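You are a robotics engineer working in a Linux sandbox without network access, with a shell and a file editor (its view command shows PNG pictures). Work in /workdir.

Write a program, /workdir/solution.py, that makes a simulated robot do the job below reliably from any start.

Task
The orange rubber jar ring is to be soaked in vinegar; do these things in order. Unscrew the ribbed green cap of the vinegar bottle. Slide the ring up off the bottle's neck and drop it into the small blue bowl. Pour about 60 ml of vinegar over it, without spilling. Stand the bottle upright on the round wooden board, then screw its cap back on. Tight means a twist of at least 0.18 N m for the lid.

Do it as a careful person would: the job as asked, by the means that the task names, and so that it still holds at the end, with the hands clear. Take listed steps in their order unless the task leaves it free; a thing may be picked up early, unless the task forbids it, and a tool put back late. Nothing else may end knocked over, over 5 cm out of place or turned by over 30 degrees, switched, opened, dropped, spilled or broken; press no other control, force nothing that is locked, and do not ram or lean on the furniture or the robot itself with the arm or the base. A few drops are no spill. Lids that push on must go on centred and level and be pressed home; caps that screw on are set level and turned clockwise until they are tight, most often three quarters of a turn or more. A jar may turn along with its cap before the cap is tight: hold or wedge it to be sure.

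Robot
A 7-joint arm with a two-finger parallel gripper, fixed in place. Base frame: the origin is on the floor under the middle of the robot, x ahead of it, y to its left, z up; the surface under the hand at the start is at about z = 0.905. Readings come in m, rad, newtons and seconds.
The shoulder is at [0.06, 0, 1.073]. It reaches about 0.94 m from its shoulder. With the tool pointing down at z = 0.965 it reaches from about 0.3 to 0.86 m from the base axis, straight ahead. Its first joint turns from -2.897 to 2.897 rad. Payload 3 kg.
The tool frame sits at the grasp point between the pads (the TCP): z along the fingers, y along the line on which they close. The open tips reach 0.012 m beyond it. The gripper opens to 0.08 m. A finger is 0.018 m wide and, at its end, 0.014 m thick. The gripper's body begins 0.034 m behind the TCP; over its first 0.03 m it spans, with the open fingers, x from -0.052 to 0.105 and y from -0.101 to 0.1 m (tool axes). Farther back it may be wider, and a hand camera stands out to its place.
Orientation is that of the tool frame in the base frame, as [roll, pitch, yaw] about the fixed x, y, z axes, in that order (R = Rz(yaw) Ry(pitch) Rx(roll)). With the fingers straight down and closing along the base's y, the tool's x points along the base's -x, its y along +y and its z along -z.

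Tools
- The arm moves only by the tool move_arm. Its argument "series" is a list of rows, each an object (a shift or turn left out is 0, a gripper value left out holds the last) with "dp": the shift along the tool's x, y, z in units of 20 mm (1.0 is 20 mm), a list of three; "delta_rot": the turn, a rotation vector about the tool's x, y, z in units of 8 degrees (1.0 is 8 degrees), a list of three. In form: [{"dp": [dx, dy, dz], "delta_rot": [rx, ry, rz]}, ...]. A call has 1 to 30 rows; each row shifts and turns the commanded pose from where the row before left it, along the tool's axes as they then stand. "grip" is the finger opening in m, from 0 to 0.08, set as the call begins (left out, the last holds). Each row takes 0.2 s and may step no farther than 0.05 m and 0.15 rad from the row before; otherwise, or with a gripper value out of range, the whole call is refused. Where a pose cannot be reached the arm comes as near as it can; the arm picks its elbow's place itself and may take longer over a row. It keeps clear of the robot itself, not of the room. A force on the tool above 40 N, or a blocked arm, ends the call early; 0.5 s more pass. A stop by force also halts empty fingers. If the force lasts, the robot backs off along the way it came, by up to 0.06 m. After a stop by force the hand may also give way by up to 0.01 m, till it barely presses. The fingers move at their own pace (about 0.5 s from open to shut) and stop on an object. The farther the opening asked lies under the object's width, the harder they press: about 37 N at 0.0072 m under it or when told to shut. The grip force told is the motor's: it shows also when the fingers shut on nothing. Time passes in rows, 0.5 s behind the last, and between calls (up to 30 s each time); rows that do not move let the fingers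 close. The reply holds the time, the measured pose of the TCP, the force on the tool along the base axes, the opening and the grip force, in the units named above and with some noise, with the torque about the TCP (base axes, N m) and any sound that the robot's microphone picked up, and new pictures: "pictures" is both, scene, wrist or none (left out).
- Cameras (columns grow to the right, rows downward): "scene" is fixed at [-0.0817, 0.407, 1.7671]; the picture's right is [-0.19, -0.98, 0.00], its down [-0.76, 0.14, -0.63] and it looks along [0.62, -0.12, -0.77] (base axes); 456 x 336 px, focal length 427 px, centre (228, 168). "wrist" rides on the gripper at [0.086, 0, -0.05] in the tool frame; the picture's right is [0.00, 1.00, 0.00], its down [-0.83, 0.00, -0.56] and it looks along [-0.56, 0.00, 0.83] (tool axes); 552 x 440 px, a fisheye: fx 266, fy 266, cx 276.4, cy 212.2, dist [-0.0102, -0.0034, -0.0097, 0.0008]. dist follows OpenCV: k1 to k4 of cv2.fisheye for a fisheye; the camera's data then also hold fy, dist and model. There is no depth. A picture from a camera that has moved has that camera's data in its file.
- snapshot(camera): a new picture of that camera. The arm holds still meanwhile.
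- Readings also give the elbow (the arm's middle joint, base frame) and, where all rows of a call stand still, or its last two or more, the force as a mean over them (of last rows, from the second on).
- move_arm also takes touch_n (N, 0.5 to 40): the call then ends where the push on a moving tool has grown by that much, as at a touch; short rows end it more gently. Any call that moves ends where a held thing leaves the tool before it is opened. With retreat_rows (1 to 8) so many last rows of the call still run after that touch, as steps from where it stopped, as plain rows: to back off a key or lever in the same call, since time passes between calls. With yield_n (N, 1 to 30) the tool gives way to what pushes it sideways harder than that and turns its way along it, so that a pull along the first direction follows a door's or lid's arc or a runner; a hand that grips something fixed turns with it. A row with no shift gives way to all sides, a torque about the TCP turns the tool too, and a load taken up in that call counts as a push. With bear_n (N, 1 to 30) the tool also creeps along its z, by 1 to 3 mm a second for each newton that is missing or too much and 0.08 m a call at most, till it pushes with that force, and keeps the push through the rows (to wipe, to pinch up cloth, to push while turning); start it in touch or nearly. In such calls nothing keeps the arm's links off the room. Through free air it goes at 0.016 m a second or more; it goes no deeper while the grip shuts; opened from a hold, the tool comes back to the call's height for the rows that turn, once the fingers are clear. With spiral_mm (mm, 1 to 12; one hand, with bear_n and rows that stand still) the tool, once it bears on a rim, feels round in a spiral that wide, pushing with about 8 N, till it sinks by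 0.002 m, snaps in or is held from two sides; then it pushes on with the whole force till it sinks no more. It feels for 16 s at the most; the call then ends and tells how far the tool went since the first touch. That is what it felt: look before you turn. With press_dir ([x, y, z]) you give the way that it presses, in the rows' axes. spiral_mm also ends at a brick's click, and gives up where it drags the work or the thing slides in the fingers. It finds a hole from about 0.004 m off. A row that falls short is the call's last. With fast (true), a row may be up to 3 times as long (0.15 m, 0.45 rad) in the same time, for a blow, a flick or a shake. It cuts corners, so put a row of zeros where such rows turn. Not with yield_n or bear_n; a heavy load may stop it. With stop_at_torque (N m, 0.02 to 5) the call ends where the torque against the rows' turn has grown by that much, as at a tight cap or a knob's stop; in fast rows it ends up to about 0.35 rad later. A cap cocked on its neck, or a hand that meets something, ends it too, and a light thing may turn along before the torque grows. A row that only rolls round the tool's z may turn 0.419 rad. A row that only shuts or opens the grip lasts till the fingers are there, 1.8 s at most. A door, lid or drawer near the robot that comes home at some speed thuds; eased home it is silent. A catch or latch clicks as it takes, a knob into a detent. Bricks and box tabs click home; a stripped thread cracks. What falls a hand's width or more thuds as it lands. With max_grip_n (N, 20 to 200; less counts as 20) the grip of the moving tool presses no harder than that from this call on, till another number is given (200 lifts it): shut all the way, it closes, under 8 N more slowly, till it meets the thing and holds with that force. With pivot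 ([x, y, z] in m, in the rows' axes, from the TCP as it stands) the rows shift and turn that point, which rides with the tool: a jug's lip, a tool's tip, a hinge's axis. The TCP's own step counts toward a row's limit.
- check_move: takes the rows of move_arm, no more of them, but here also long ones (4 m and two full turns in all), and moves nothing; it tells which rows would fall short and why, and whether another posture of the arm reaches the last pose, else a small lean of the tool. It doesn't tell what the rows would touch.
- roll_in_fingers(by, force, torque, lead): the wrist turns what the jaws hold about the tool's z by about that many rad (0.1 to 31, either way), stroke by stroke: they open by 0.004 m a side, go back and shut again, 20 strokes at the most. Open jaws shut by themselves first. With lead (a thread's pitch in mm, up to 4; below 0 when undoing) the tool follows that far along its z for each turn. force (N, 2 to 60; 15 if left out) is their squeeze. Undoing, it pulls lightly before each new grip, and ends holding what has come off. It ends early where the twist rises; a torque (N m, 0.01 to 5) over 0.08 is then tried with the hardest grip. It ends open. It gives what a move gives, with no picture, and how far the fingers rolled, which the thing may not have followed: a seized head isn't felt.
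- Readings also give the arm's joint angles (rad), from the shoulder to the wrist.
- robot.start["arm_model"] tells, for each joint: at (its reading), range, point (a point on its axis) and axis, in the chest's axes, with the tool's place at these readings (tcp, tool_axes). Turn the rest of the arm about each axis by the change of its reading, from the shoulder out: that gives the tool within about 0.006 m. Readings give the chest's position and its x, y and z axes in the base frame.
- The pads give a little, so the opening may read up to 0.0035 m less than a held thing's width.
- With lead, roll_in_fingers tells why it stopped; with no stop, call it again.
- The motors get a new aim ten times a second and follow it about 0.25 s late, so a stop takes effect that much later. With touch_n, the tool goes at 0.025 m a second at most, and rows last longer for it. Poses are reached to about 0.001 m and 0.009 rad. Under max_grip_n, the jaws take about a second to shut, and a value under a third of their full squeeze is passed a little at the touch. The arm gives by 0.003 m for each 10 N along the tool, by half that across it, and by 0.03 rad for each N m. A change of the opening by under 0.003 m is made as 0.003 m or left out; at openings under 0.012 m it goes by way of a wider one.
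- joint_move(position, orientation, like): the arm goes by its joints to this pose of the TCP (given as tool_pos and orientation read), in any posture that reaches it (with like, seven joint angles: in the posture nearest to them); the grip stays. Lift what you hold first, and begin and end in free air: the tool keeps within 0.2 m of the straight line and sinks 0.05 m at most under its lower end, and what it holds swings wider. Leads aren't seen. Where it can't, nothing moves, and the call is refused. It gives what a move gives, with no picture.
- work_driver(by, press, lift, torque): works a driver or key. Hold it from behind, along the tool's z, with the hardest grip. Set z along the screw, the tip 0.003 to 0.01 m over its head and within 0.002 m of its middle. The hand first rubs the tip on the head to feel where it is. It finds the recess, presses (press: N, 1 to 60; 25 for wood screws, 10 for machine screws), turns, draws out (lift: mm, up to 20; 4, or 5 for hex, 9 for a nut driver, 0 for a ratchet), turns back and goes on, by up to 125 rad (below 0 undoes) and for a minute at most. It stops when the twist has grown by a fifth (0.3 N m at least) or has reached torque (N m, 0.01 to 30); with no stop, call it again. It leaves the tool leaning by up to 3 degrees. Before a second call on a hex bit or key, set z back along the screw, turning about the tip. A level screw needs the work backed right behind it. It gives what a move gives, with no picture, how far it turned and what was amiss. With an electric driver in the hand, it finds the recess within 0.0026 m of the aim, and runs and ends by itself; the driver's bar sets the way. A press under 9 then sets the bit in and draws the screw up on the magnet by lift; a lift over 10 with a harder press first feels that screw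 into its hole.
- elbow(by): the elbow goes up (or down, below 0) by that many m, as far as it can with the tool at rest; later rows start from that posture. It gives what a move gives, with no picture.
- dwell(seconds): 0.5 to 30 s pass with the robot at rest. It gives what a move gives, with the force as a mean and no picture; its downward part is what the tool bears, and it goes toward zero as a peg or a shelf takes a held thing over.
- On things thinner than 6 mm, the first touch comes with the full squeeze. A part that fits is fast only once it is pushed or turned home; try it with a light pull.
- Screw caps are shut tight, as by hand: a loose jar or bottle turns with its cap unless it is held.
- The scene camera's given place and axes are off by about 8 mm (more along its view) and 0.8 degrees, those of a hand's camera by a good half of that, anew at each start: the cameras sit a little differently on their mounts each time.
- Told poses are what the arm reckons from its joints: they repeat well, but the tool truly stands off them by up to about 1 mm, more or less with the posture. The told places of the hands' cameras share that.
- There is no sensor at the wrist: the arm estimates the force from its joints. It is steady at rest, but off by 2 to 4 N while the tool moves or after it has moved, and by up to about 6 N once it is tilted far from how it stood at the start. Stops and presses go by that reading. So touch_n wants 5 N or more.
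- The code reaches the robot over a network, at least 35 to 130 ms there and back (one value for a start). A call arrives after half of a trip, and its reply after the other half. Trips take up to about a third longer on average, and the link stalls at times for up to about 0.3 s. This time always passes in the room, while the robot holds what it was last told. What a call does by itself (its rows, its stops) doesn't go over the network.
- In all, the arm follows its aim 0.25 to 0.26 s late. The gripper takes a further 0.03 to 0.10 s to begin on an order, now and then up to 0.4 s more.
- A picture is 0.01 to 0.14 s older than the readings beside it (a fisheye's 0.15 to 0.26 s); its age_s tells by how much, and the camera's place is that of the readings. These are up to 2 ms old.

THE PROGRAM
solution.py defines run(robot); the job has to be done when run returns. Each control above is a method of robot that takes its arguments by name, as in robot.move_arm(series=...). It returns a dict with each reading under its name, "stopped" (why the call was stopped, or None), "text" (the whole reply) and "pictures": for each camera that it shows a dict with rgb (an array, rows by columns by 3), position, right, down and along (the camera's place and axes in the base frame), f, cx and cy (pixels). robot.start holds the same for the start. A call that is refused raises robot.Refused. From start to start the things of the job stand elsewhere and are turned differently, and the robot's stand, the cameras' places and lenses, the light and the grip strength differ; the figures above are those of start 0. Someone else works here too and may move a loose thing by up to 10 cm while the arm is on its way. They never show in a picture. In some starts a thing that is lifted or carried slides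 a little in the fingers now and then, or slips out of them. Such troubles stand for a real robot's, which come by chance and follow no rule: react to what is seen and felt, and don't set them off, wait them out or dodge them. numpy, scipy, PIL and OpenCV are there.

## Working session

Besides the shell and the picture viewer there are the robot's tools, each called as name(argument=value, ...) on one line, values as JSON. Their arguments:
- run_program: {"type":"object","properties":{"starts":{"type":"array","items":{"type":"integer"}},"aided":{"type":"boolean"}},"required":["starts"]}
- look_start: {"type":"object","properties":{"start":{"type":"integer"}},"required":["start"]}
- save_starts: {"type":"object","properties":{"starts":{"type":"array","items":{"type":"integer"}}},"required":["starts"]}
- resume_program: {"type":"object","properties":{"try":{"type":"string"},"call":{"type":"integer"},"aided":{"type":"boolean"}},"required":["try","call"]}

Start 0 reads:
clock: 0.0
tool_pos: [0.4144, 0.2526, 1.3736]
orientation: [-3.141, 0.0, 3.141]
ft_force: [0.0, 0.0, 0.0]
torque: [0.0, 0.0, 0.0]
grip_width: 0.0801
grasp_force: 0.0
joint angles: [0.541, -0.262, 0.061, 1.564, 0.016, 1.838, 0.604]
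elbow: [0.0561, 0.0028, 1.3999]
chest position: [-0.0, -0.0001, 1.073]
chest axes: [[1.0, 0.0, 0.0], [0.0, 1.0, 0.0], [0.0, 0.0, 1.0]]
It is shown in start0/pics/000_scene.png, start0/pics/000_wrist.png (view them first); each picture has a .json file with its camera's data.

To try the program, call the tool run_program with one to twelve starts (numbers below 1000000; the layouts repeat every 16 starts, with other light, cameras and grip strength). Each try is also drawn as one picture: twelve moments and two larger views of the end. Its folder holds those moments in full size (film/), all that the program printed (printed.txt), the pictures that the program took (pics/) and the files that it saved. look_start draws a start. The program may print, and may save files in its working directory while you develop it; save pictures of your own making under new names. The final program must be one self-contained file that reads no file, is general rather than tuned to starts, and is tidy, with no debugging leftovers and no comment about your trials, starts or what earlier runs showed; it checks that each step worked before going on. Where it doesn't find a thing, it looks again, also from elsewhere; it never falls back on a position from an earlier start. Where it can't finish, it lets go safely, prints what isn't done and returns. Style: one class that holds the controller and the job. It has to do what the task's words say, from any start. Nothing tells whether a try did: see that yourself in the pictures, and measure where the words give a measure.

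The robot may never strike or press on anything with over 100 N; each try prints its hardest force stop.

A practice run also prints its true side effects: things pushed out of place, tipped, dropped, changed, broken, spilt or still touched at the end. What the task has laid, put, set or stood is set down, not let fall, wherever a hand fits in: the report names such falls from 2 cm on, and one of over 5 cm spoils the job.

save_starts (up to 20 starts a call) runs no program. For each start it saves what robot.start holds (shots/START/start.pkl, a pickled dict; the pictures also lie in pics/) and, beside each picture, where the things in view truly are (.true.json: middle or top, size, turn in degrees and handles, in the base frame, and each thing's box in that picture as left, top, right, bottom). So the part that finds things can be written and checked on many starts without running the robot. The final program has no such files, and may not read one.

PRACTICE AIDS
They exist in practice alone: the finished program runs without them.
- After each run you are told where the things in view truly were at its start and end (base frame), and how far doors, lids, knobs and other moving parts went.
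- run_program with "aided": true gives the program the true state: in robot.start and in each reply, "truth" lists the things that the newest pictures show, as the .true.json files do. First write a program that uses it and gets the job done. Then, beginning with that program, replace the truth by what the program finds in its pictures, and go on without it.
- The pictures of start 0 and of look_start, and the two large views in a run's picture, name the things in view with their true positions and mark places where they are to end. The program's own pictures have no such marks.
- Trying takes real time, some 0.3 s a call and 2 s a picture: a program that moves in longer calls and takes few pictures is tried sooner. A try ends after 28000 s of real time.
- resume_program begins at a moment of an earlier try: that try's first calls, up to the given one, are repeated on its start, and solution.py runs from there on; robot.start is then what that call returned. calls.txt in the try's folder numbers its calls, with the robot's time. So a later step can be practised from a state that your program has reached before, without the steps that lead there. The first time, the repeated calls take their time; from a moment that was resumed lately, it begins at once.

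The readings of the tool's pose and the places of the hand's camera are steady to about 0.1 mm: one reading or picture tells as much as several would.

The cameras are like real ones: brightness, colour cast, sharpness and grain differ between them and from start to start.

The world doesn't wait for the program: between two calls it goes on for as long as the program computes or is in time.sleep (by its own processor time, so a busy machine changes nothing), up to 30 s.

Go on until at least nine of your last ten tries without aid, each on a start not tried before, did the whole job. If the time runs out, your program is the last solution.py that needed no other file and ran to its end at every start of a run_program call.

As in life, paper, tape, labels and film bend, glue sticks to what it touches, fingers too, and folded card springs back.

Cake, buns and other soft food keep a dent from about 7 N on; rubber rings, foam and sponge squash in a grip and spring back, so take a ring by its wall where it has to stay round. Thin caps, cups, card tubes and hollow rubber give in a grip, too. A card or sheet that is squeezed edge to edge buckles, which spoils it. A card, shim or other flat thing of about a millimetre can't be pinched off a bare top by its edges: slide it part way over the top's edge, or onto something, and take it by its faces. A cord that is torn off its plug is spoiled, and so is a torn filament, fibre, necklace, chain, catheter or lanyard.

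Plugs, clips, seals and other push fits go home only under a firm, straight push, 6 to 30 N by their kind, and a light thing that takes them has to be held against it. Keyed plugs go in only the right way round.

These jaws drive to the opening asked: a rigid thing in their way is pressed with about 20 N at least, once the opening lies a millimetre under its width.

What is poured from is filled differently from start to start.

```bash
cd /workdir; ls -laR . | head -50; cat start0/pics/*.json; nproc; free -g; python3 -c "import cv2, scipy, numpy; print(cv2.__version__, scipy.__version__, numpy.__version__)"; pip list 2>/dev/null
```

```text
.:
total 16
drwxr-xr-x  4 agent agent 4096 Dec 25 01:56 .
drwxr-xr-x 22 root  root  4096 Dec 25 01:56 ..
drwxr-xr-x  2 agent agent 4096 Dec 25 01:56 pics
drwxr-xr-x  3 agent agent 4096 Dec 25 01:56 start0

./pics:
total 8
drwxr-xr-x 2 agent agent 4096 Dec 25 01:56 .
drwxr-xr-x 4 agent agent 4096 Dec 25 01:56 ..

./start0:
total 12
drwxr-xr-x 3 agent agent 4096 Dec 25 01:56 .
drwxr-xr-x 4 agent agent 4096 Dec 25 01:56 ..
drwxr-xr-x 2 agent agent 4096 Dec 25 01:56 pics

./start0/pics:
total 656
drwxr-xr-x 2 agent agent   4096 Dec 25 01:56 .
drwxr-xr-x 3 agent agent   4096 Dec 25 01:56 ..
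-rw-r--r-- 1 agent agent    199 Jan  1  1970 000_scene.json
-rw-r--r-- 1 agent agent 280033 Jan  1  1970 000_scene.png
-rw-r--r-- 1 agent agent    273 Jan  1  1970 000_wrist.json
-rw-r--r-- 1 agent agent 369903 Jan  1  1970 000_wrist.png
{"position": [-0.0817, 0.407, 1.7671], "right": [-0.1868, -0.9824, 0.0], "down": [-0.7607, 0.1447, -0.6328], "along": [0.6217, -0.1182, -0.7743], "f": 426.7, "cx": 228.0, "cy": 168.0, "age_s": 0.087}{"position": [0.3278, 0.2522, 1.4244], "right": [-0.0021, 1.0, 0.0001], "down": [0.8273, 0.0016, 0.5617], "along": [0.5617, 0.0012, -0.8273], "f": 266.0, "cx": 276.4, "cy": 212.2, "fy": 266.0, "dist": [-0.0102, -0.0034, -0.0097, 0.0008], "model": "fisheye", "age_s": 0.242}2
               total        used        free      shared  buff/cache   available
Mem:               3           0           3           0           0           3
Swap:              0           0           0
4.12.0 1.16.1 2.3.5
```

View /workdir/start0/pics/000_scene.png

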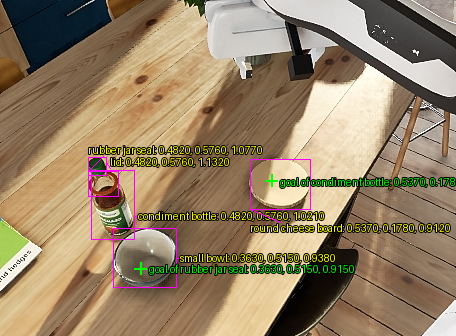

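View /workdir/start0/pics/000_wrist.png

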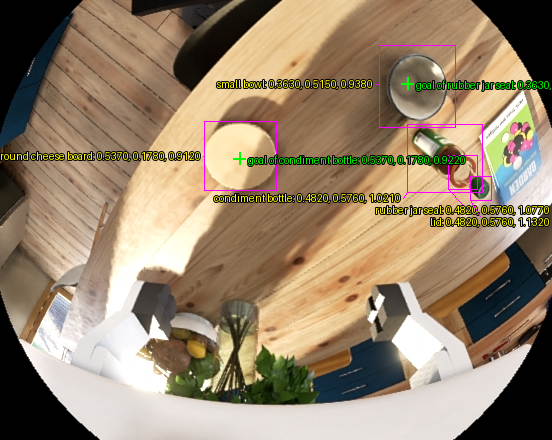

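save_starts(starts=[0,1,2,3,4,5,6,7,8,9,10,11,12,13,14,15])

```text
shots/0: start.pkl, pics/000_scene.true.json, pics/000_wrist.true.json
shots/1: start.pkl, pics/000_scene.true.json, pics/000_wrist.true.json
shots/2: start.pkl, pics/000_scene.true.json, pics/000_wrist.true.json
shots/3: start.pkl, pics/000_scene.true.json, pics/000_wrist.true.json
shots/4: start.pkl, pics/000_scene.true.json, pics/000_wrist.true.json
shots/5: start.pkl, pics/000_scene.true.json, pics/000_wrist.true.json
shots/6: start.pkl, pics/000_scene.true.json, pics/000_wrist.true.json
shots/7: start.pkl, pics/000_scene.true.json, pics/000_wrist.true.json
shots/8: start.pkl, pics/000_scene.true.json, pics/000_wrist.true.json
shots/9: start.pkl, pics/000_scene.true.json, pics/000_wrist.true.json
shots/10: start.pkl, pics/000_scene.true.json, pics/000_wrist.true.json
shots/11: start.pkl, pics/000_scene.true.json, pics/000_wrist.true.json
shots/12: start.pkl, pics/000_scene.true.json, pics/000_wrist.true.json
shots/13: start.pkl, pics/000_scene.true.json, pics/000_wrist.true.json
shots/14: start.pkl, pics/000_scene.true.json, pics/000_wrist.true.json
shots/15: start.pkl, pics/000_scene.true.json, pics/000_wrist.true.json
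```

```bash
cd /workdir; ls -R shots/0; cat shots/0/pics/*.true.json; python3 -c "
import pickle,numpy as np
d=pickle.load(open('shots/0/start.pkl','rb'))
for k,v in d.items():
    if k=='pictures':
        for c,p in v.items():
            print(c,{a:(b if a!='rgb' else (type(b),np.asarray(b).shape,np.asarray(b).dtype)) for a,b in p.items()})
    else: print(k,v)
"
```

```text
shots/0:
pics
start.pkl

shots/0/pics:
000_scene.json
000_scene.png
000_scene.true.json
000_wrist.json
000_wrist.png
000_wrist.true.json
{"time_s": 0.0, "things": [{"name": "condiment bottle", "centre": [0.482, 0.576, 1.021], "size": [0.066, 0.066, 0.233], "yaw": -107.0, "tilt": 0, "foot_top_z": [0.905, 1.138], "box": [91, 170, 134, 239]}, {"name": "rubber jar seal", "centre": [0.482, 0.576, 1.077], "size": [0.06, 0.06, 0.003], "yaw": -107.0, "tilt": 0, "foot_top_z": [1.076, 1.079], "box": [88, 171, 118, 196]}, {"name": "small bowl", "centre": [0.363, 0.515, 0.938], "size": [0.13, 0.13, 0.066], "yaw": -133.0, "tilt": 0, "foot_top_z": [0.905, 0.971], "box": [113, 228, 176, 287]}, {"name": "round cheese board", "centre": [0.537, 0.178, 0.912], "size": [0.15, 0.15, 0.014], "yaw": 72.0, "tilt": 0, "foot_top_z": [0.905, 0.919], "box": [250, 159, 310, 209]}, {"name": "lid", "centre": [0.482, 0.576, 1.132], "size": [0.032, 0.032, 0.018], "yaw": -107.0, "tilt": 0, "foot_top_z": [1.123, 1.141], "box": [88, 157, 106, 175]}]}{"time_s": 0.0, "things": [{"name": "condiment bottle", "centre": [0.482, 0.576, 1.021], "size": [0.066, 0.066, 0.233], "yaw": -107.0, "tilt": 0, "foot_top_z": [0.905, 1.138], "box": [407, 124, 482, 192]}, {"name": "rubber jar seal", "centre": [0.482, 0.576, 1.077], "size": [0.06, 0.06, 0.003], "yaw": -107.0, "tilt": 0, "foot_top_z": [1.076, 1.079], "box": [448, 155, 477, 189]}, {"name":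 "small bowl", "centre": [0.363, 0.515, 0.938], "size": [0.13, 0.13, 0.066], "yaw": -133.0, "tilt": 0, "foot_top_z": [0.905, 0.971], "box": [379, 45, 455, 127]}, {"name": "round cheese board", "centre": [0.537, 0.178, 0.912], "size": [0.15, 0.15, 0.014], "yaw": 72.0, "tilt": 0, "foot_top_z": [0.905, 0.919], "box": [204, 121, 276, 190]}, {"name": "lid", "centre": [0.482, 0.576, 1.132], "size": [0.032, 0.032, 0.018], "yaw": -107.0, "tilt": 0, "foot_top_z": [1.123, 1.141], "box": [470, 176, 491, 200]}]}stopped None
text clock: 0.0
tool_pos: [0.4144, 0.2526, 1.3736]
orientation: [-3.141, 0.0, 3.141]
ft_force: [0.0, 0.0, 0.0]
torque: [0.0, 0.0, 0.0]
grip_width: 0.0801
grasp_force: 0.0
joint angles: [0.541, -0.262, 0.061, 1.564, 0.016, 1.838, 0.604]
elbow: [0.0561, 0.0028, 1.3999]
chest position: [-0.0, -0.0001, 1.073]
chest axes: [[1.0, 0.0, 0.0], [0.0, 1.0, 0.0], [0.0, 0.0, 1.0]]
clock 0.0
tool_pos [0.4144, 0.2526, 1.3736]
orientation [-3.141, 0.0, 3.141]
ft_force [0.0, 0.0, 0.0]
torque [0.0, 0.0, 0.0]
grip_width 0.0801
grasp_force 0.0
joint angles [0.541, -0.262, 0.061, 1.564, 0.016, 1.838, 0.604]
elbow [0.0561, 0.0028, 1.3999]
chest position [-0.0, -0.0001, 1.073]
chest axes [[1.0, 0.0, 0.0], [0.0, 1.0, 0.0], [0.0, 0.0, 1.0]]
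scene {'position': array([-0.0817,  0.407 ,  1.7671]), 'right': array([-0.1868, -0.9824,  0.    ]), 'down': array([-0.7607,  0.1447, -0.6328]), 'along': array([ 0.6217, -0.1182, -0.7743]), 'f': 426.7, 'cx': 228.0, 'cy': 168.0, 'age_s': 0.087, 'rgb': (<class 'numpy.ndarray'>, (336, 456, 3), dtype('uint8'))}
wrist {'position': array([0.3278, 0.2522, 1.4244]), 'right': array([-2.1e-03,  1.0e+00,  1.0e-04]), 'down': array([0.8273, 0.0016, 0.5617]), 'along': array([ 0.5617,  0.0012, -0.8273]), 'f': 266.0, 'cx': 276.4, 'cy': 212.2, 'fy': 266.0, 'dist': array([-0.0102, -0.0034, -0.0097,  0.0008]), 'model': 'fisheye', 'age_s': 0.242, 'rgb': (<class 'numpy.ndarray'>, (440, 552, 3), dtype('uint8'))}
arm_model {'at': [0.54158, -0.26128, 0.06056, 1.56451, 0.01623, 1.83766, 0.60406], 'range': [[-2.86234, 2.86234], [-1.72788, 1.72788], [-2.86234, 2.86234], [0.10472, 3.03687], [-2.86234, 2.86234], [-0.57596, 3.12414], [-3.64774, 2.07694]], 'point': [[0.06, 0.0, 0.0], [0.06, 0.0, 0.0], [-0.0099, -0.0421, 0.3053], [0.0557, 0.0032, 0.3265], [0.3418, 0.2024, 0.5074], [0.3418, 0.2024, 0.5074], [0.4142, 0.2525, 0.4005]], 'axis': [[0.0, 0.0, 1.0], [-0.5155, 0.8569, 0.0], [-0.2213, -0.1331, 0.9661], [-0.5647, 0.8252, -0.0156], [0.7937, 0.5481, 0.2639], [-0.5683, 0.8228, 0.0001], [0.0001, 0.0002, -1.0]], 'slides': [False, False, False, False, False, False, False], 'tcp': [0.4142, 0.2525, 0.3005], 'tool_axes': [[-1.0, -0.0004, -0.0001], [-0.0004, 1.0, 0.0002], [0.0001, 0.0002, -1.0]]}
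```

```bash
cd /workdir; python3 -c "
import pickle,json,numpy as np
for s in range(16):
    d=pickle.load(open(f'shots/{s}/start.pkl','rb'))
    print(s,d['tool_pos'],d['orientation'],d['chest position'],d['joint angles'], d['pictures']['scene']['position'],d['pictures']['scene']['f'],d['pictures']['scene']['rgb'].shape,d['pictures']['wrist']['f'],d['pictures']['wrist']['rgb'].shape)
    seen={}
    for c in ['scene','wrist']:
        for t in json.load(open(f'shots/{s}/pics/000_{c}.true.json'))['things']:
            seen.setdefault(t['name'],[t,''])[1]+=c[0]
    for n,(t,c) in seen.items(): print('    ',n,t['centre'],t['size'],t['foot_top_z'],t['tilt'],c)
"
python3 -c "
from PIL import Image
for cam,(w,h) in [('scene',(456,336)),('wrist',(552,440))]:
  for k in range(2):
    im=Image.new('RGB',(w*3,h*3))
    for i in range(8):
        s=k*8+i
        im.paste(Image.open(f'/workdir/shots/{s}/pics/000_{cam}.png'),((i%3)*w,(i//3)*h))
    im.save(f'/tmp/m_{cam}{k}.png')
"
```

```text
0 [0.4144, 0.2526, 1.3736] [-3.141, 0.0, 3.141] [-0.0, -0.0001, 1.073] [0.541, -0.262, 0.061, 1.564, 0.016, 1.838, 0.604] [-0.0817  0.407   1.7671] 426.7 (336, 456, 3) 266.0 (440, 552, 3)
     condiment bottle [0.482, 0.576, 1.021] [0.066, 0.066, 0.233] [0.905, 1.138] 0 sw
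     rubber jar seal [0.482, 0.576, 1.077] [0.06, 0.06, 0.003] [1.076, 1.079] 0 sw
     small bowl [0.363, 0.515, 0.938] [0.13, 0.13, 0.066] [0.905, 0.971] 0 sw
     round cheese board [0.537, 0.178, 0.912] [0.15, 0.15, 0.014] [0.905, 0.919] 0 sw
     lid [0.482, 0.576, 1.132] [0.032, 0.032, 0.018] [1.123, 1.141] 0 sw
1 [0.3636, 0.1662, 1.3566] [3.141, 0.002, -3.141] [-0.0001, -0.0, 1.073] [0.281, -0.55, 0.136, 1.855, 0.072, 1.831, 0.415] [0.4077 0.4651 1.9521] 398.1 (336, 456, 3) 266.0 (440, 552, 3)
     condiment bottle [0.547, 0.392, 1.021] [0.066, 0.066, 0.233] [0.905, 1.138] 0 sw
     rubber jar seal [0.547, 0.392, 1.077] [0.06, 0.06, 0.003] [1.076, 1.079] 0 sw
     small bowl [0.264, 0.406, 0.938] [0.13, 0.13, 0.066] [0.905, 0.971] 0 sw
     round cheese board [0.586, 0.095, 0.912] [0.15, 0.15, 0.014] [0.905, 0.919] 0 sw
     lid [0.547, 0.392, 1.132] [0.032, 0.032, 0.018] [1.123, 1.141] 0 sw
2 [0.2818, 0.247, 1.3178] [-3.141, 0.002, 3.141] [-0.0001, 0.0001, 1.0728] [0.627, -0.641, 0.129, 2.026, 0.077, 1.749, 0.744] [0.6535 0.2488 1.93  ] 449.5 (336, 456, 3) 266.0 (440, 552, 3)
     condiment bottle [0.493, 0.317, 1.021] [0.066, 0.066, 0.233] [0.905, 1.138] 0 sw
     rubber jar seal [0.493, 0.317, 1.077] [0.06, 0.06, 0.003] [1.076, 1.079] 0 sw
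     small bowl [0.357, 0.422, 0.938] [0.13, 0.13, 0.066] [0.905, 0.971] 0 sw
     round cheese board [0.721, 0.356, 0.912] [0.15, 0.15, 0.014] [0.905, 0.919] 0 sw
     lid [0.493, 0.317, 1.132] [0.032, 0.032, 0.018] [1.123, 1.141] 0 sw
3 [0.4229, 0.0259, 1.317] [-3.141, 0.003, 3.14] [-0.0001, 0.0001, 1.0729] [0.014, -0.543, 0.038, 1.967, 0.019, 1.716, 0.051] [0.5757 0.4545 1.9865] 394.7 (336, 456, 3) 266.0 (440, 552, 3)
     condiment bottle [0.547, 0.622, 1.021] [0.066, 0.066, 0.233] [0.905, 1.138] 0 sw
     rubber jar seal [0.547, 0.622, 1.077] [0.06, 0.06, 0.003] [1.076, 1.079] 0 sw
     small bowl [0.397, 0.52, 0.938] [0.13, 0.13, 0.066] [0.905, 0.971] 0 sw
     round cheese board [0.751, 0.421, 0.912] [0.15, 0.15, 0.014] [0.905, 0.919] 0 sw
4 [0.4207, 0.1448, 1.3461] [-3.141, 0.0, -3.142] [-0.0001, -0.0001, 1.0732] [0.236, -0.438, 0.099, 1.801, 0.044, 1.777, 0.335] [0.4776 0.3984 1.9554] 333.5 (336, 456, 3) 266.0 (440, 552, 3)
     condiment bottle [0.537, 0.457, 1.021] [0.066, 0.066, 0.233] [0.905, 1.138] 0 sw
     rubber jar seal [0.537, 0.457, 1.077] [0.06, 0.06, 0.003] [1.076, 1.079] 0 sw
     small bowl [0.276, 0.497, 0.938] [0.13, 0.13, 0.066] [0.905, 0.971] 0 sw
     round cheese board [0.672, 0.375, 0.912] [0.15, 0.15, 0.014] [0.905, 0.919] 0 sw
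     lid [0.537, 0.457, 1.132] [0.032, 0.032, 0.018] [1.123, 1.141] 0 sw
5 [0.4367, -0.0461, 1.2835] [-3.142, 0.002, 3.14] [-0.0, 0.0001, 1.073] [-0.01, -0.531, -0.079, 2.046, -0.038, 1.623, -0.079] [0.5899 0.0703 1.9412] 277.7 (336, 456, 3) 266.0 (440, 552, 3)
     condiment bottle [0.75, 0.145, 1.021] [0.066, 0.066, 0.233] [0.905, 1.138] 0 sw
     rubber jar seal [0.75, 0.145, 1.077] [0.06, 0.06, 0.003] [1.076, 1.079] 0 sw
     small bowl [0.556, 0.128, 0.938] [0.13, 0.13, 0.066] [0.905, 0.971] 0 sw
     round cheese board [0.579, -0.181, 0.912] [0.15, 0.15, 0.014] [0.905, 0.919] 0 sw
     lid [0.75, 0.145, 1.132] [0.032, 0.032, 0.018] [1.123, 1.141] 0 sw
6 [0.4572, 0.1137, 1.3651] [3.135, -0.003, -3.138] [0.0002, -0.0, 1.0731] [0.171, -0.339, 0.077, 1.662, 0.033, 1.82, 0.248] [0.6498 0.1358 1.9055] 346.4 (336, 456, 3) 266.0 (440, 552, 3)
     condiment bottle [0.491, 0.613, 1.021] [0.066, 0.066, 0.233] [0.905, 1.138] 0 sw
     rubber jar seal [0.491, 0.613, 1.077] [0.06, 0.06, 0.003] [1.076, 1.079] 0 sw
     small bowl [0.473, 0.408, 0.938] [0.13, 0.13, 0.066] [0.905, 0.971] 0 sw
     round cheese board [0.77, 0.36, 0.912] [0.15, 0.15, 0.014] [0.905, 0.919] 0 sw
7 [0.4279, 0.0459, 1.332] [3.14, -0.002, -3.139] [0.0001, -0.0, 1.073] [0.007, -0.506, 0.077, 1.895, 0.04, 1.752, 0.08] [ 0.7292 -0.1433  1.9844] 352.8 (336, 456, 3) 266.0 (440, 552, 3)
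     condiment bottle [0.622, 0.069, 1.021] [0.066, 0.066, 0.233] [0.905, 1.138] 0 sw
     rubber jar seal [0.622, 0.069, 1.077] [0.06, 0.06, 0.003] [1.076, 1.079] 0 sw
     small bowl [0.699, 0.221, 0.938] [0.13, 0.13, 0.066] [0.905, 0.971] 0 sw
     round cheese board [0.733, -0.294, 0.912] [0.15, 0.15, 0.014] [0.905, 0.919] 0 sw
     lid [0.622, 0.069, 1.132] [0.032, 0.032, 0.018] [1.123, 1.141] 0 sw
8 [0.1419, 0.464, 1.3468] [-3.14, 0.0, -3.142] [0.0001, 0.0, 1.073] [1.349, -0.187, 0.038, 1.562, 0.007, 1.766, 1.389] [0.1428 0.3738 1.9298] 461.6 (336, 456, 3) 266.0 (440, 552, 3)
     condiment bottle [0.576, 0.382, 1.021] [0.066, 0.066, 0.233] [0.905, 1.138] 0 sw
     rubber jar seal [0.576, 0.382, 1.077] [0.06, 0.06, 0.003] [1.076, 1.079] 0 sw
     small bowl [0.439, 0.424, 0.938] [0.13, 0.13, 0.066] [0.905, 0.971] 0 sw
     round cheese board [0.576, 0.154, 0.912] [0.15, 0.15, 0.014] [0.905, 0.919] 0 sw
9 [0.2713, 0.2616, 1.2968] [-3.14, 0.002, -3.138] [-0.0001, 0.0001, 1.0731] [0.728, -0.646, 0.105, 2.091, 0.061, 1.695, 0.815] [0.3706 0.4394 1.9717] 461.6 (336, 456, 3) 266.0 (440, 552, 3)
     condiment bottle [0.355, 0.379, 1.021] [0.066, 0.066, 0.233] [0.905, 1.138] 0 sw
     rubber jar seal [0.355, 0.379, 1.077] [0.06, 0.06, 0.003] [1.076, 1.079] 0 sw
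     small bowl [0.437, 0.578, 0.938] [0.13, 0.13, 0.066] [0.905, 0.971] 0 sw
     round cheese board [0.65, 0.391, 0.912] [0.15, 0.15, 0.014] [0.905, 0.919] 0 sw
     lid [0.355, 0.379, 1.132] [0.032, 0.032, 0.018] [1.123, 1.141] 0 sw
10 [0.4952, 0.109, 1.3435] [-3.141, 0.0, -3.14] [0.0, -0.0, 1.073] [0.195, -0.26, 0.04, 1.648, 0.01, 1.754, 0.234] [0.2149 0.2553 1.8998] 306.2 (336, 456, 3) 266.0 (440, 552, 3)
     condiment bottle [0.584, 0.641, 1.021] [0.066, 0.066, 0.233] [0.905, 1.138] 0 sw
     rubber jar seal [0.584, 0.641, 1.077] [0.06, 0.06, 0.003] [1.076, 1.079] 0 sw
     small bowl [0.303, 0.512, 0.938] [0.13, 0.13, 0.066] [0.905, 0.971] 0 sw
     round cheese board [0.679, 0.341, 0.912] [0.15, 0.15, 0.014] [0.905, 0.919] 0 sw
11 [0.3885, 0.2728, 1.2755] [-3.141, -0.002, 3.141] [0.0001, 0.0, 1.0731] [0.613, -0.391, 0.061, 1.951, 0.024, 1.581, 0.67] [0.5339 0.0932 1.9422] 461.6 (336, 456, 3) 266.0 (440, 552, 3)
     condiment bottle [0.459, 0.248, 1.021] [0.066, 0.066, 0.233] [0.905, 1.138] 0 sw
     rubber jar seal [0.459, 0.248, 1.077] [0.06, 0.06, 0.003] [1.076, 1.079] 0 sw
     small bowl [0.509, 0.42, 0.938] [0.13, 0.13, 0.066] [0.905, 0.971] 0 sw
     round cheese board [0.671, 0.247, 0.912] [0.15, 0.15, 0.014] [0.905, 0.919] 0 sw
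     lid [0.459, 0.248, 1.132] [0.032, 0.032, 0.018] [1.123, 1.141] 0 sw
12 [0.0896, 0.499, 1.2722] [-3.141, 0.0, 3.141] [-0.0001, 0.0, 1.0731] [1.171, -0.18, 0.3, 1.747, 0.052, 1.567, 1.468] [0.5006 0.2298 1.9715] 412.9 (336, 456, 3) 266.0 (440, 552, 3)
     condiment bottle [0.291, 0.408, 1.021] [0.066, 0.066, 0.233] [0.905, 1.138] 0 sw
     rubber jar seal [0.291, 0.408, 1.077] [0.06, 0.06, 0.003] [1.076, 1.079] 0 sw
     small bowl [0.426, 0.654, 0.938] [0.13, 0.13, 0.066] [0.905, 0.971] 0 sw
     round cheese board [0.462, 0.309, 0.912] [0.15, 0.15, 0.014] [0.905, 0.919] 0 sw
     lid [0.291, 0.408, 1.132] [0.032, 0.032, 0.018] [1.123, 1.141] 0 sw
13 [0.5269, 0.1135, 1.3503] [-3.141, 0.0, 3.142] [0.0, 0.0001, 1.0728] [0.188, -0.154, 0.042, 1.517, 0.007, 1.777, 0.232] [0.0822 1.1142 1.9537] 461.6 (336, 456, 3) 266.0 (440, 552, 3)
     condiment bottle [0.392, 0.301, 1.021] [0.066, 0.066, 0.233] [0.905, 1.138] 0 sw
     rubber jar seal [0.392, 0.301, 1.077] [0.06, 0.06, 0.003] [1.076, 1.079] 0 sw
     small bowl [0.487, 0.545, 0.938] [0.13, 0.13, 0.066] [0.905, 0.971] 0 sw
     round cheese board [0.704, 0.268, 0.912] [0.15, 0.15, 0.014] [0.905, 0.919] 0 sw
     lid [0.392, 0.301, 1.132] [0.032, 0.032, 0.018] [1.123, 1.141] 0 sw
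14 [0.1557, 0.4523, 1.3225] [-3.14, 0.0, 3.141] [-0.0, 0.0, 1.073] [1.326, -0.243, 0.03, 1.688, 0.007, 1.698, 1.356] [0.5381 0.3204 1.9876] 366.1 (336, 456, 3) 266.0 (440, 552, 3)
     condiment bottle [0.514, 0.368, 1.021] [0.066, 0.066, 0.233] [0.905, 1.138] 0 sw
     rubber jar seal [0.514, 0.368, 1.077] [0.06, 0.06, 0.003] [1.076, 1.079] 0 sw
     small bowl [0.503, 0.643, 0.938] [0.13, 0.13, 0.066] [0.905, 0.971] 0 sw
     round cheese board [0.679, 0.286, 0.912] [0.15, 0.15, 0.014] [0.905, 0.919] 0 sw
     lid [0.514, 0.368, 1.132] [0.032, 0.032, 0.018] [1.123, 1.141] 0 sw
15 [0.3435, 0.1637, 1.3539] [-3.142, 0.0, 3.14] [-0.0001, -0.0001, 1.0733] [0.305, -0.606, 0.127, 1.902, 0.075, 1.84, 0.431] [ 0.242  -0.238   1.9628] 345.0 (336, 456, 3) 266.0 (440, 552, 3)
     condiment bottle [0.746, -0.018, 1.021] [0.066, 0.066, 0.233] [0.905, 1.138] 0 sw
     rubber jar seal [0.746, -0.018, 1.077] [0.06, 0.06, 0.003] [1.076, 1.079] 0 sw
     small bowl [0.75, 0.151, 0.938] [0.13, 0.13, 0.066] [0.905, 0.971] 0 sw
     round cheese board [0.458, -0.174, 0.912] [0.15, 0.15, 0.014] [0.905, 0.919] 0 sw
```

View /tmp/m_scene0.png

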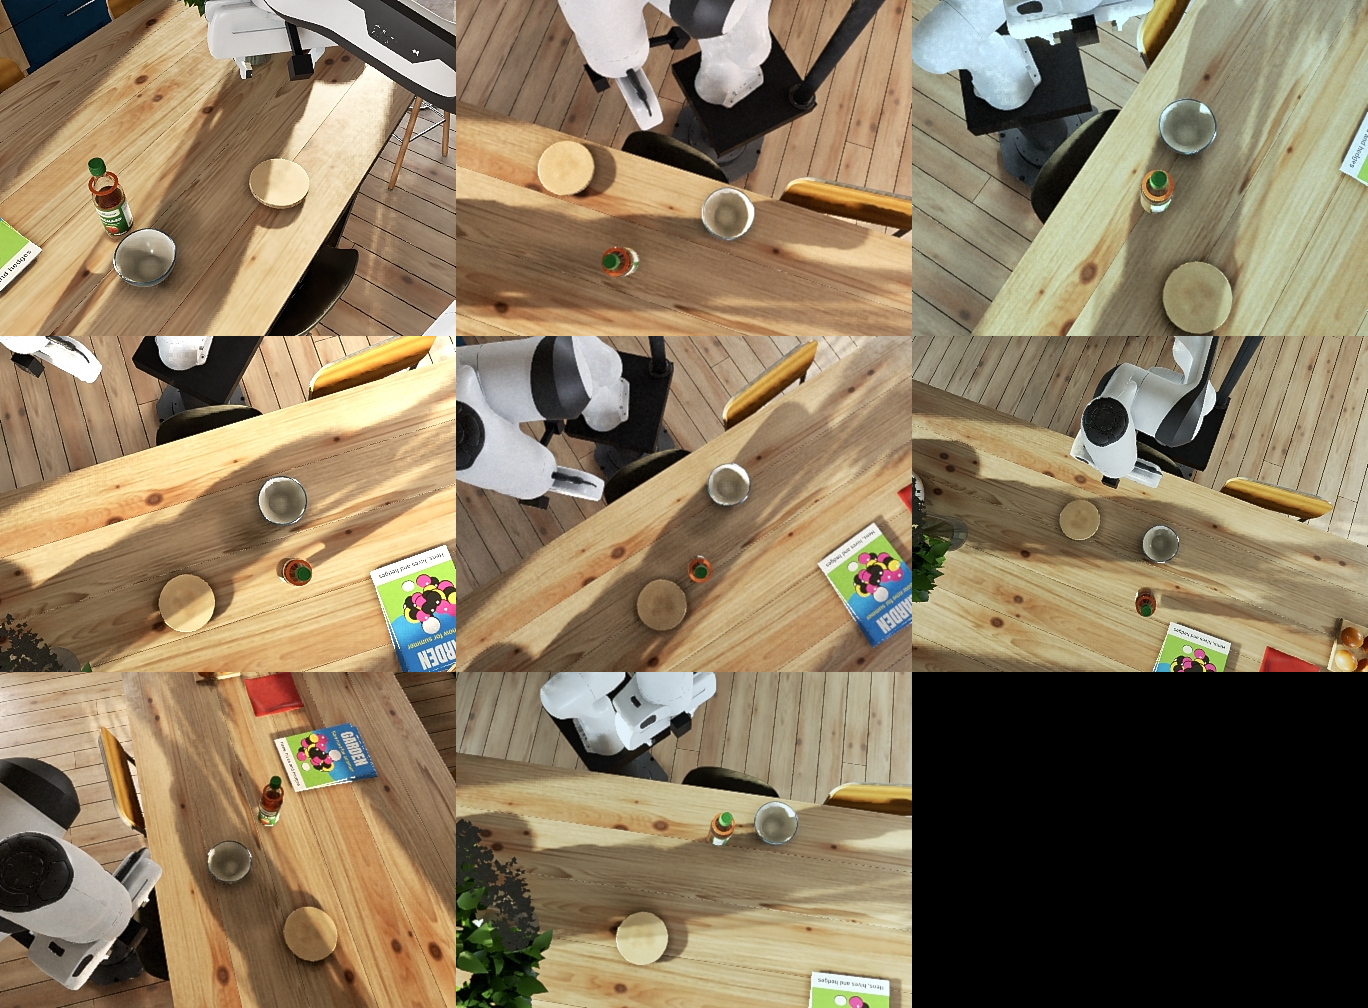

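View /tmp/m_scene1.png

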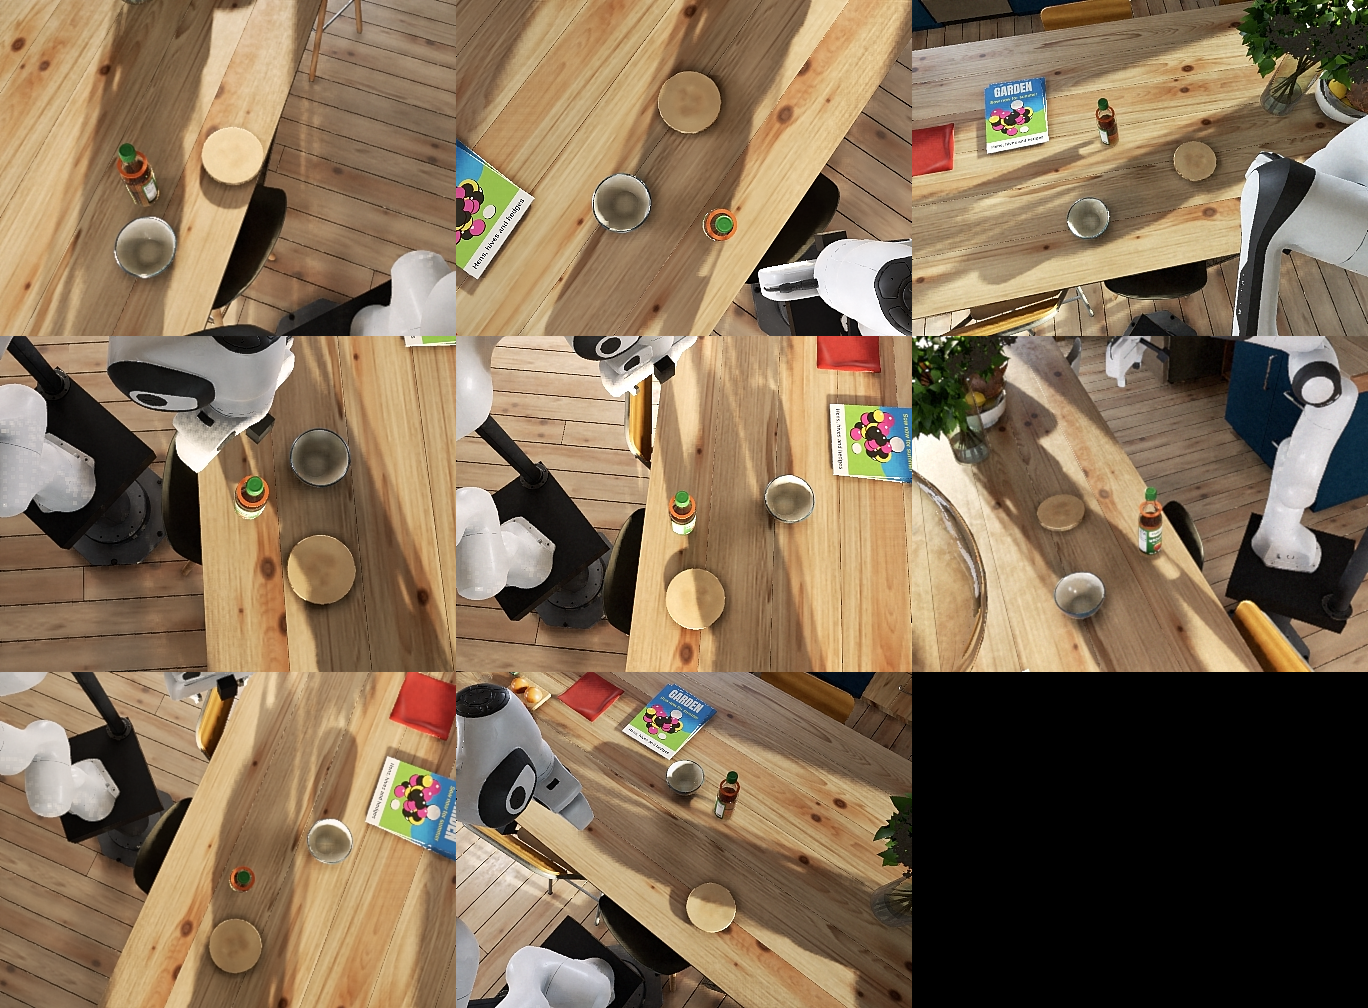

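View /tmp/m_wrist0.png

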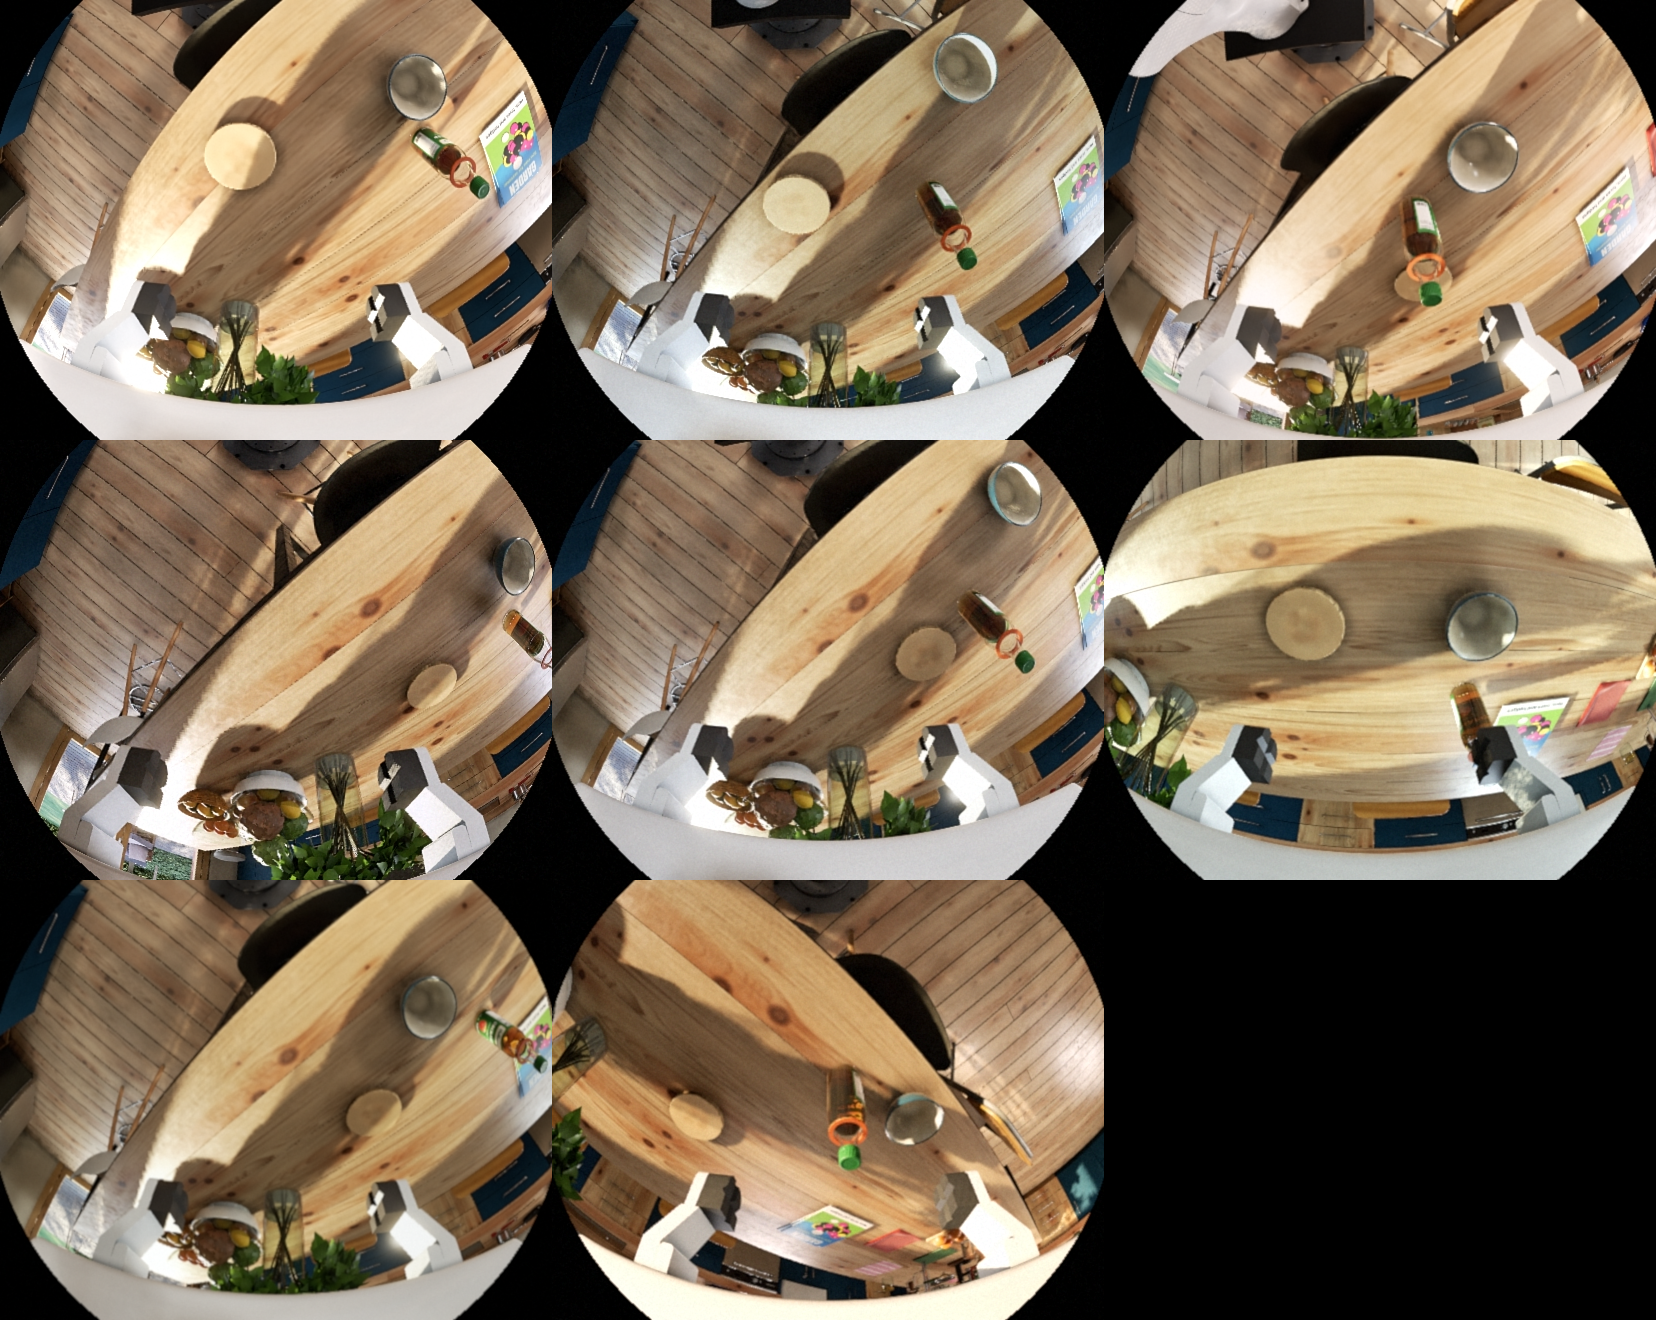

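View /tmp/m_wrist1.png

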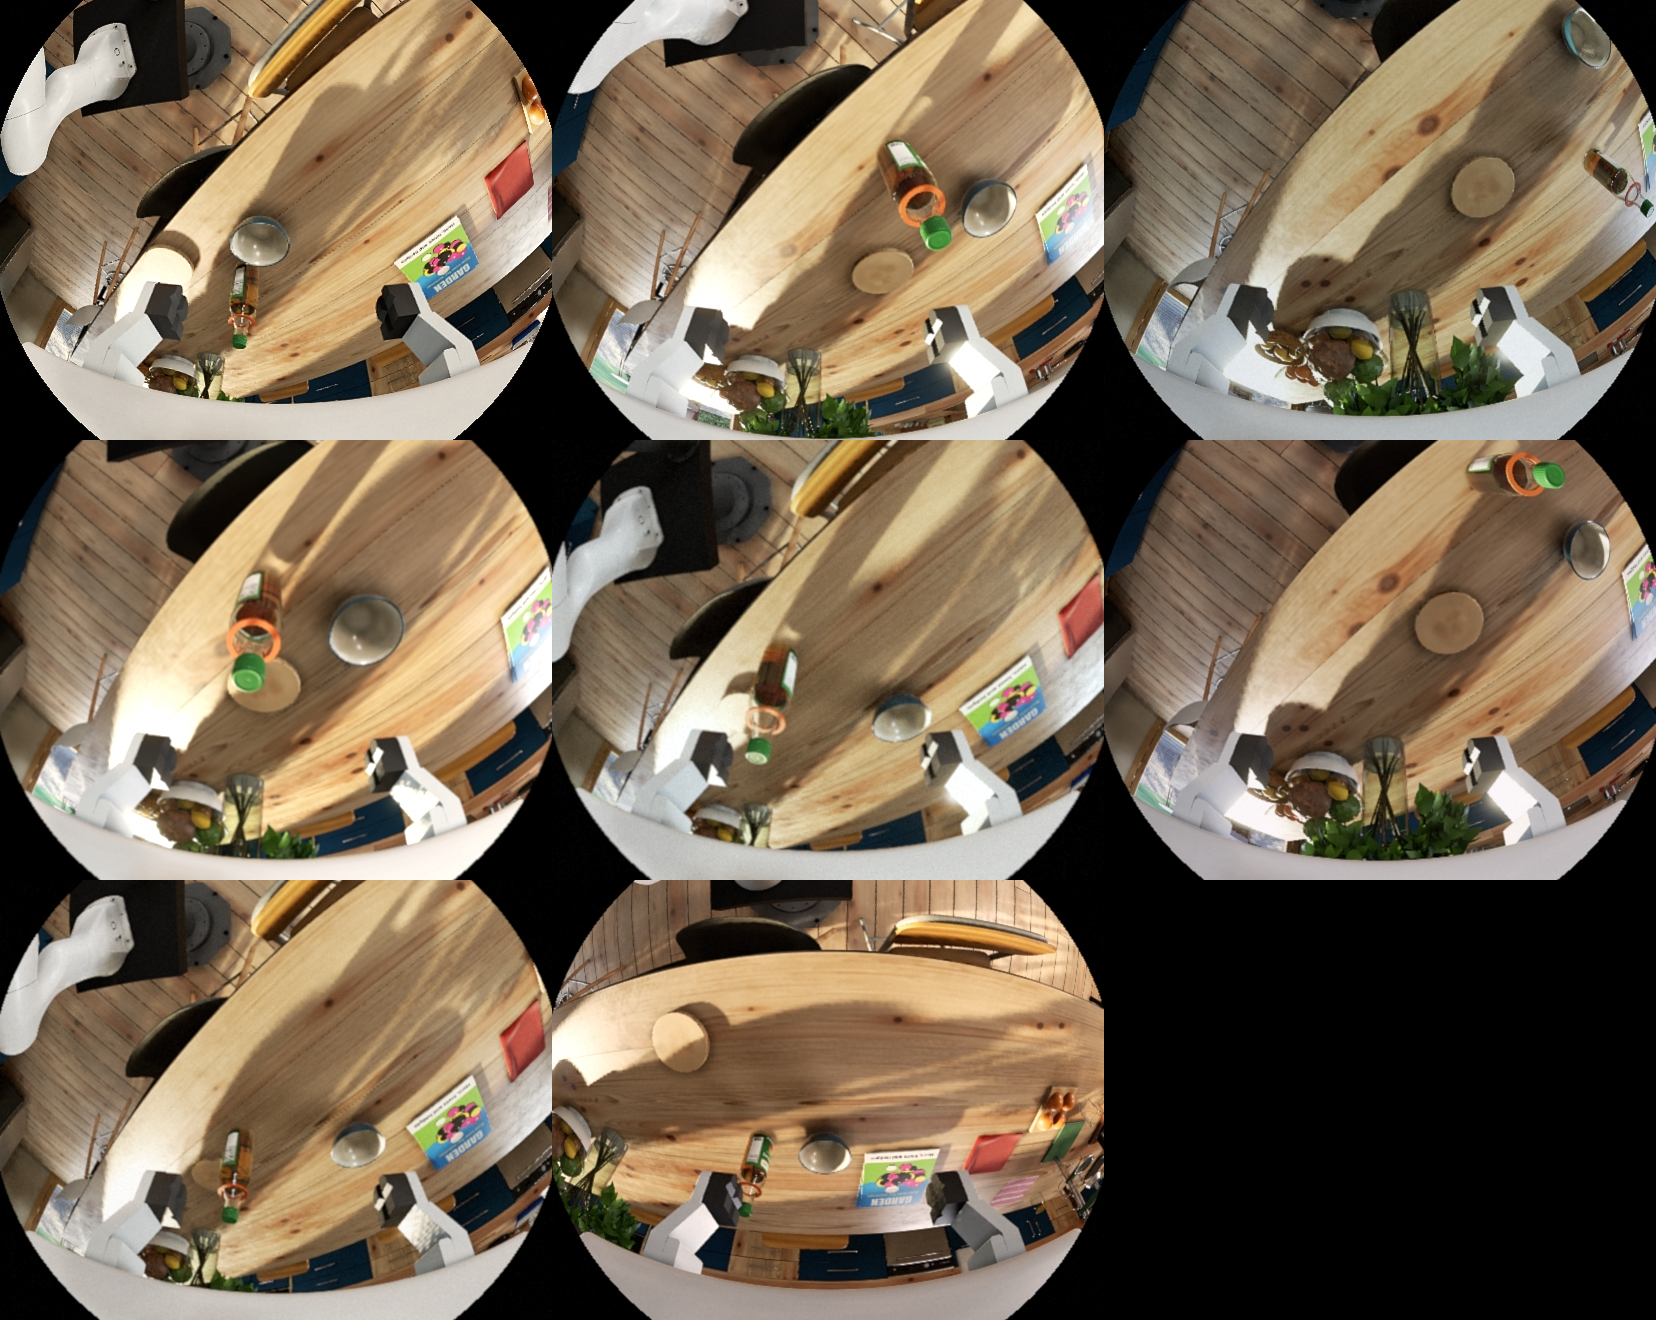

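```bash
mkdir -p /workdir/dev; cd /workdir/dev; cat > kin.py <<'EOF'
import numpy as np, pickle, json
from scipy.spatial.transform import Rotation as Rot
def load(s): return pickle.load(open(f'/workdir/shots/{s}/start.pkl','rb'))
def truth(s):
    seen={}
    for c in ['scene','wrist']:
        for t in json.load(open(f'/workdir/shots/{s}/pics/000_{c}.true.json'))['things']:
            seen.setdefault(t['name'],t)
    return seen
if __name__=='__main__':
    for s in range(16):
        d=load(s); t=truth(s)
        R=Rot.from_euler('xyz',d['orientation']).as_matrix(); p=np.array(d['tool_pos'])
        w=d['pictures']['wrist']
        out=[]
        for n in ['condiment bottle','small bowl','round cheese board']:
            c=np.array(t[n]['centre'][:2])-[0.06,0]
            out.append((round(float(np.hypot(*c)),3),round(float(np.degrees(np.arctan2(c[1],c[0]))))))
        b,w_,o=[np.array(t[n]['centre'][:2]) for n in ['condiment bottle','small bowl','round cheese board']]
        print(s,out,'d bot-bowl %.3f bot-board %.3f bowl-board %.3f'%(np.linalg.norm(b-w_),np.linalg.norm(b-o),np.linalg.norm(w_-o)),(R.T@(w['position']-p)).round(3),(R.T@w['along']).round(2),w['cx'],w['cy'], d['arm_model']['range'][6])
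EOF
python3 kin.py
```

```text
0 [(0.714, 54), (0.598, 60), (0.509, 20)] d bot-bowl 0.134 bot-board 0.402 bowl-board 0.379 [ 0.087 -0.    -0.051] [-0.56  0.    0.83] 276.4 212.2 [-3.64774, 2.07694]
1 [(0.625, 39), (0.454, 63), (0.535, 10)] d bot-bowl 0.283 bot-board 0.300 bowl-board 0.448 [ 0.087  0.    -0.051] [-0.56 -0.    0.83] 276.4 212.2 [-3.64774, 2.07694]
2 [(0.537, 36), (0.516, 55), (0.751, 28)] d bot-bowl 0.172 bot-board 0.231 bowl-board 0.370 [ 0.086 -0.    -0.051] [-0.56  0.    0.83] 276.4 212.2 [-3.64774, 2.07694]
3 [(0.79, 52), (0.62, 57), (0.809, 31)] d bot-bowl 0.181 bot-board 0.286 bowl-board 0.368 [ 0.087 -0.    -0.051] [-0.56  0.    0.83] 276.4 212.2 [-3.64774, 2.07694]
4 [(0.661, 44), (0.542, 67), (0.718, 31)] d bot-bowl 0.264 bot-board 0.158 bowl-board 0.414 [ 0.086 -0.    -0.051] [-0.56  0.    0.83] 276.4 212.2 [-3.64774, 2.07694]
5 [(0.705, 12), (0.512, 14), (0.55, -19)] d bot-bowl 0.195 bot-board 0.368 bowl-board 0.310 [ 0.086  0.    -0.051] [-0.56 -0.    0.83] 276.4 212.2 [-3.64774, 2.07694]
6 [(0.749, 55), (0.581, 45), (0.796, 27)] d bot-bowl 0.206 bot-board 0.377 bowl-board 0.301 [ 0.087 -0.    -0.051] [-0.56  0.    0.83] 276.4 212.2 [-3.64774, 2.07694]
7 [(0.566, 7), (0.676, 19), (0.734, -24)] d bot-bowl 0.170 bot-board 0.380 bowl-board 0.516 [ 0.086 -0.001 -0.051] [-0.56 -0.    0.83] 276.4 212.2 [-3.64774, 2.07694]
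8 [(0.642, 37), (0.569, 48), (0.538, 17)] d bot-bowl 0.143 bot-board 0.228 bowl-board 0.303 [ 0.086 -0.001 -0.051] [-0.56  0.    0.83] 276.4 212.2 [-3.64774, 2.07694]
9 [(0.48, 52), (0.69, 57), (0.708, 34)] d bot-bowl 0.215 bot-board 0.295 bowl-board 0.283 [ 0.086  0.001 -0.051] [-0.56 -0.    0.83] 276.4 212.2 [-3.64774, 2.07694]
10 [(0.828, 51), (0.567, 65), (0.707, 29)] d bot-bowl 0.309 bot-board 0.315 bowl-board 0.413 [ 0.086 -0.001 -0.051] [-0.56  0.    0.83] 276.4 212.2 [-3.64774, 2.07694]
11 [(0.47, 32), (0.615, 43), (0.659, 22)] d bot-bowl 0.179 bot-board 0.212 bowl-board 0.237 [ 0.087 -0.    -0.051] [-0.56 -0.    0.83] 276.4 212.2 [-3.64774, 2.07694]
12 [(0.469, 60), (0.749, 61), (0.507, 38)] d bot-bowl 0.281 bot-board 0.198 bowl-board 0.347 [ 0.086  0.    -0.051] [-0.56  0.    0.83] 276.4 212.2 [-3.64774, 2.07694]
13 [(0.448, 42), (0.692, 52), (0.698, 23)] d bot-bowl 0.262 bot-board 0.314 bowl-board 0.352 [ 0.087  0.    -0.051] [-0.56  0.    0.83] 276.4 212.2 [-3.64774, 2.07694]
14 [(0.584, 39), (0.781, 55), (0.682, 25)] d bot-bowl 0.275 bot-board 0.184 bowl-board 0.398 [ 0.086  0.    -0.051] [-0.56  0.    0.83] 276.4 212.2 [-3.64774, 2.07694]
15 [(0.686, -2), (0.706, 12), (0.434, -24)] d bot-bowl 0.169 bot-board 0.328 bowl-board 0.437 [ 0.087 -0.001 -0.051] [-0.56 -0.    0.83] 276.4 212.2 [-3.64774, 2.07694]
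```

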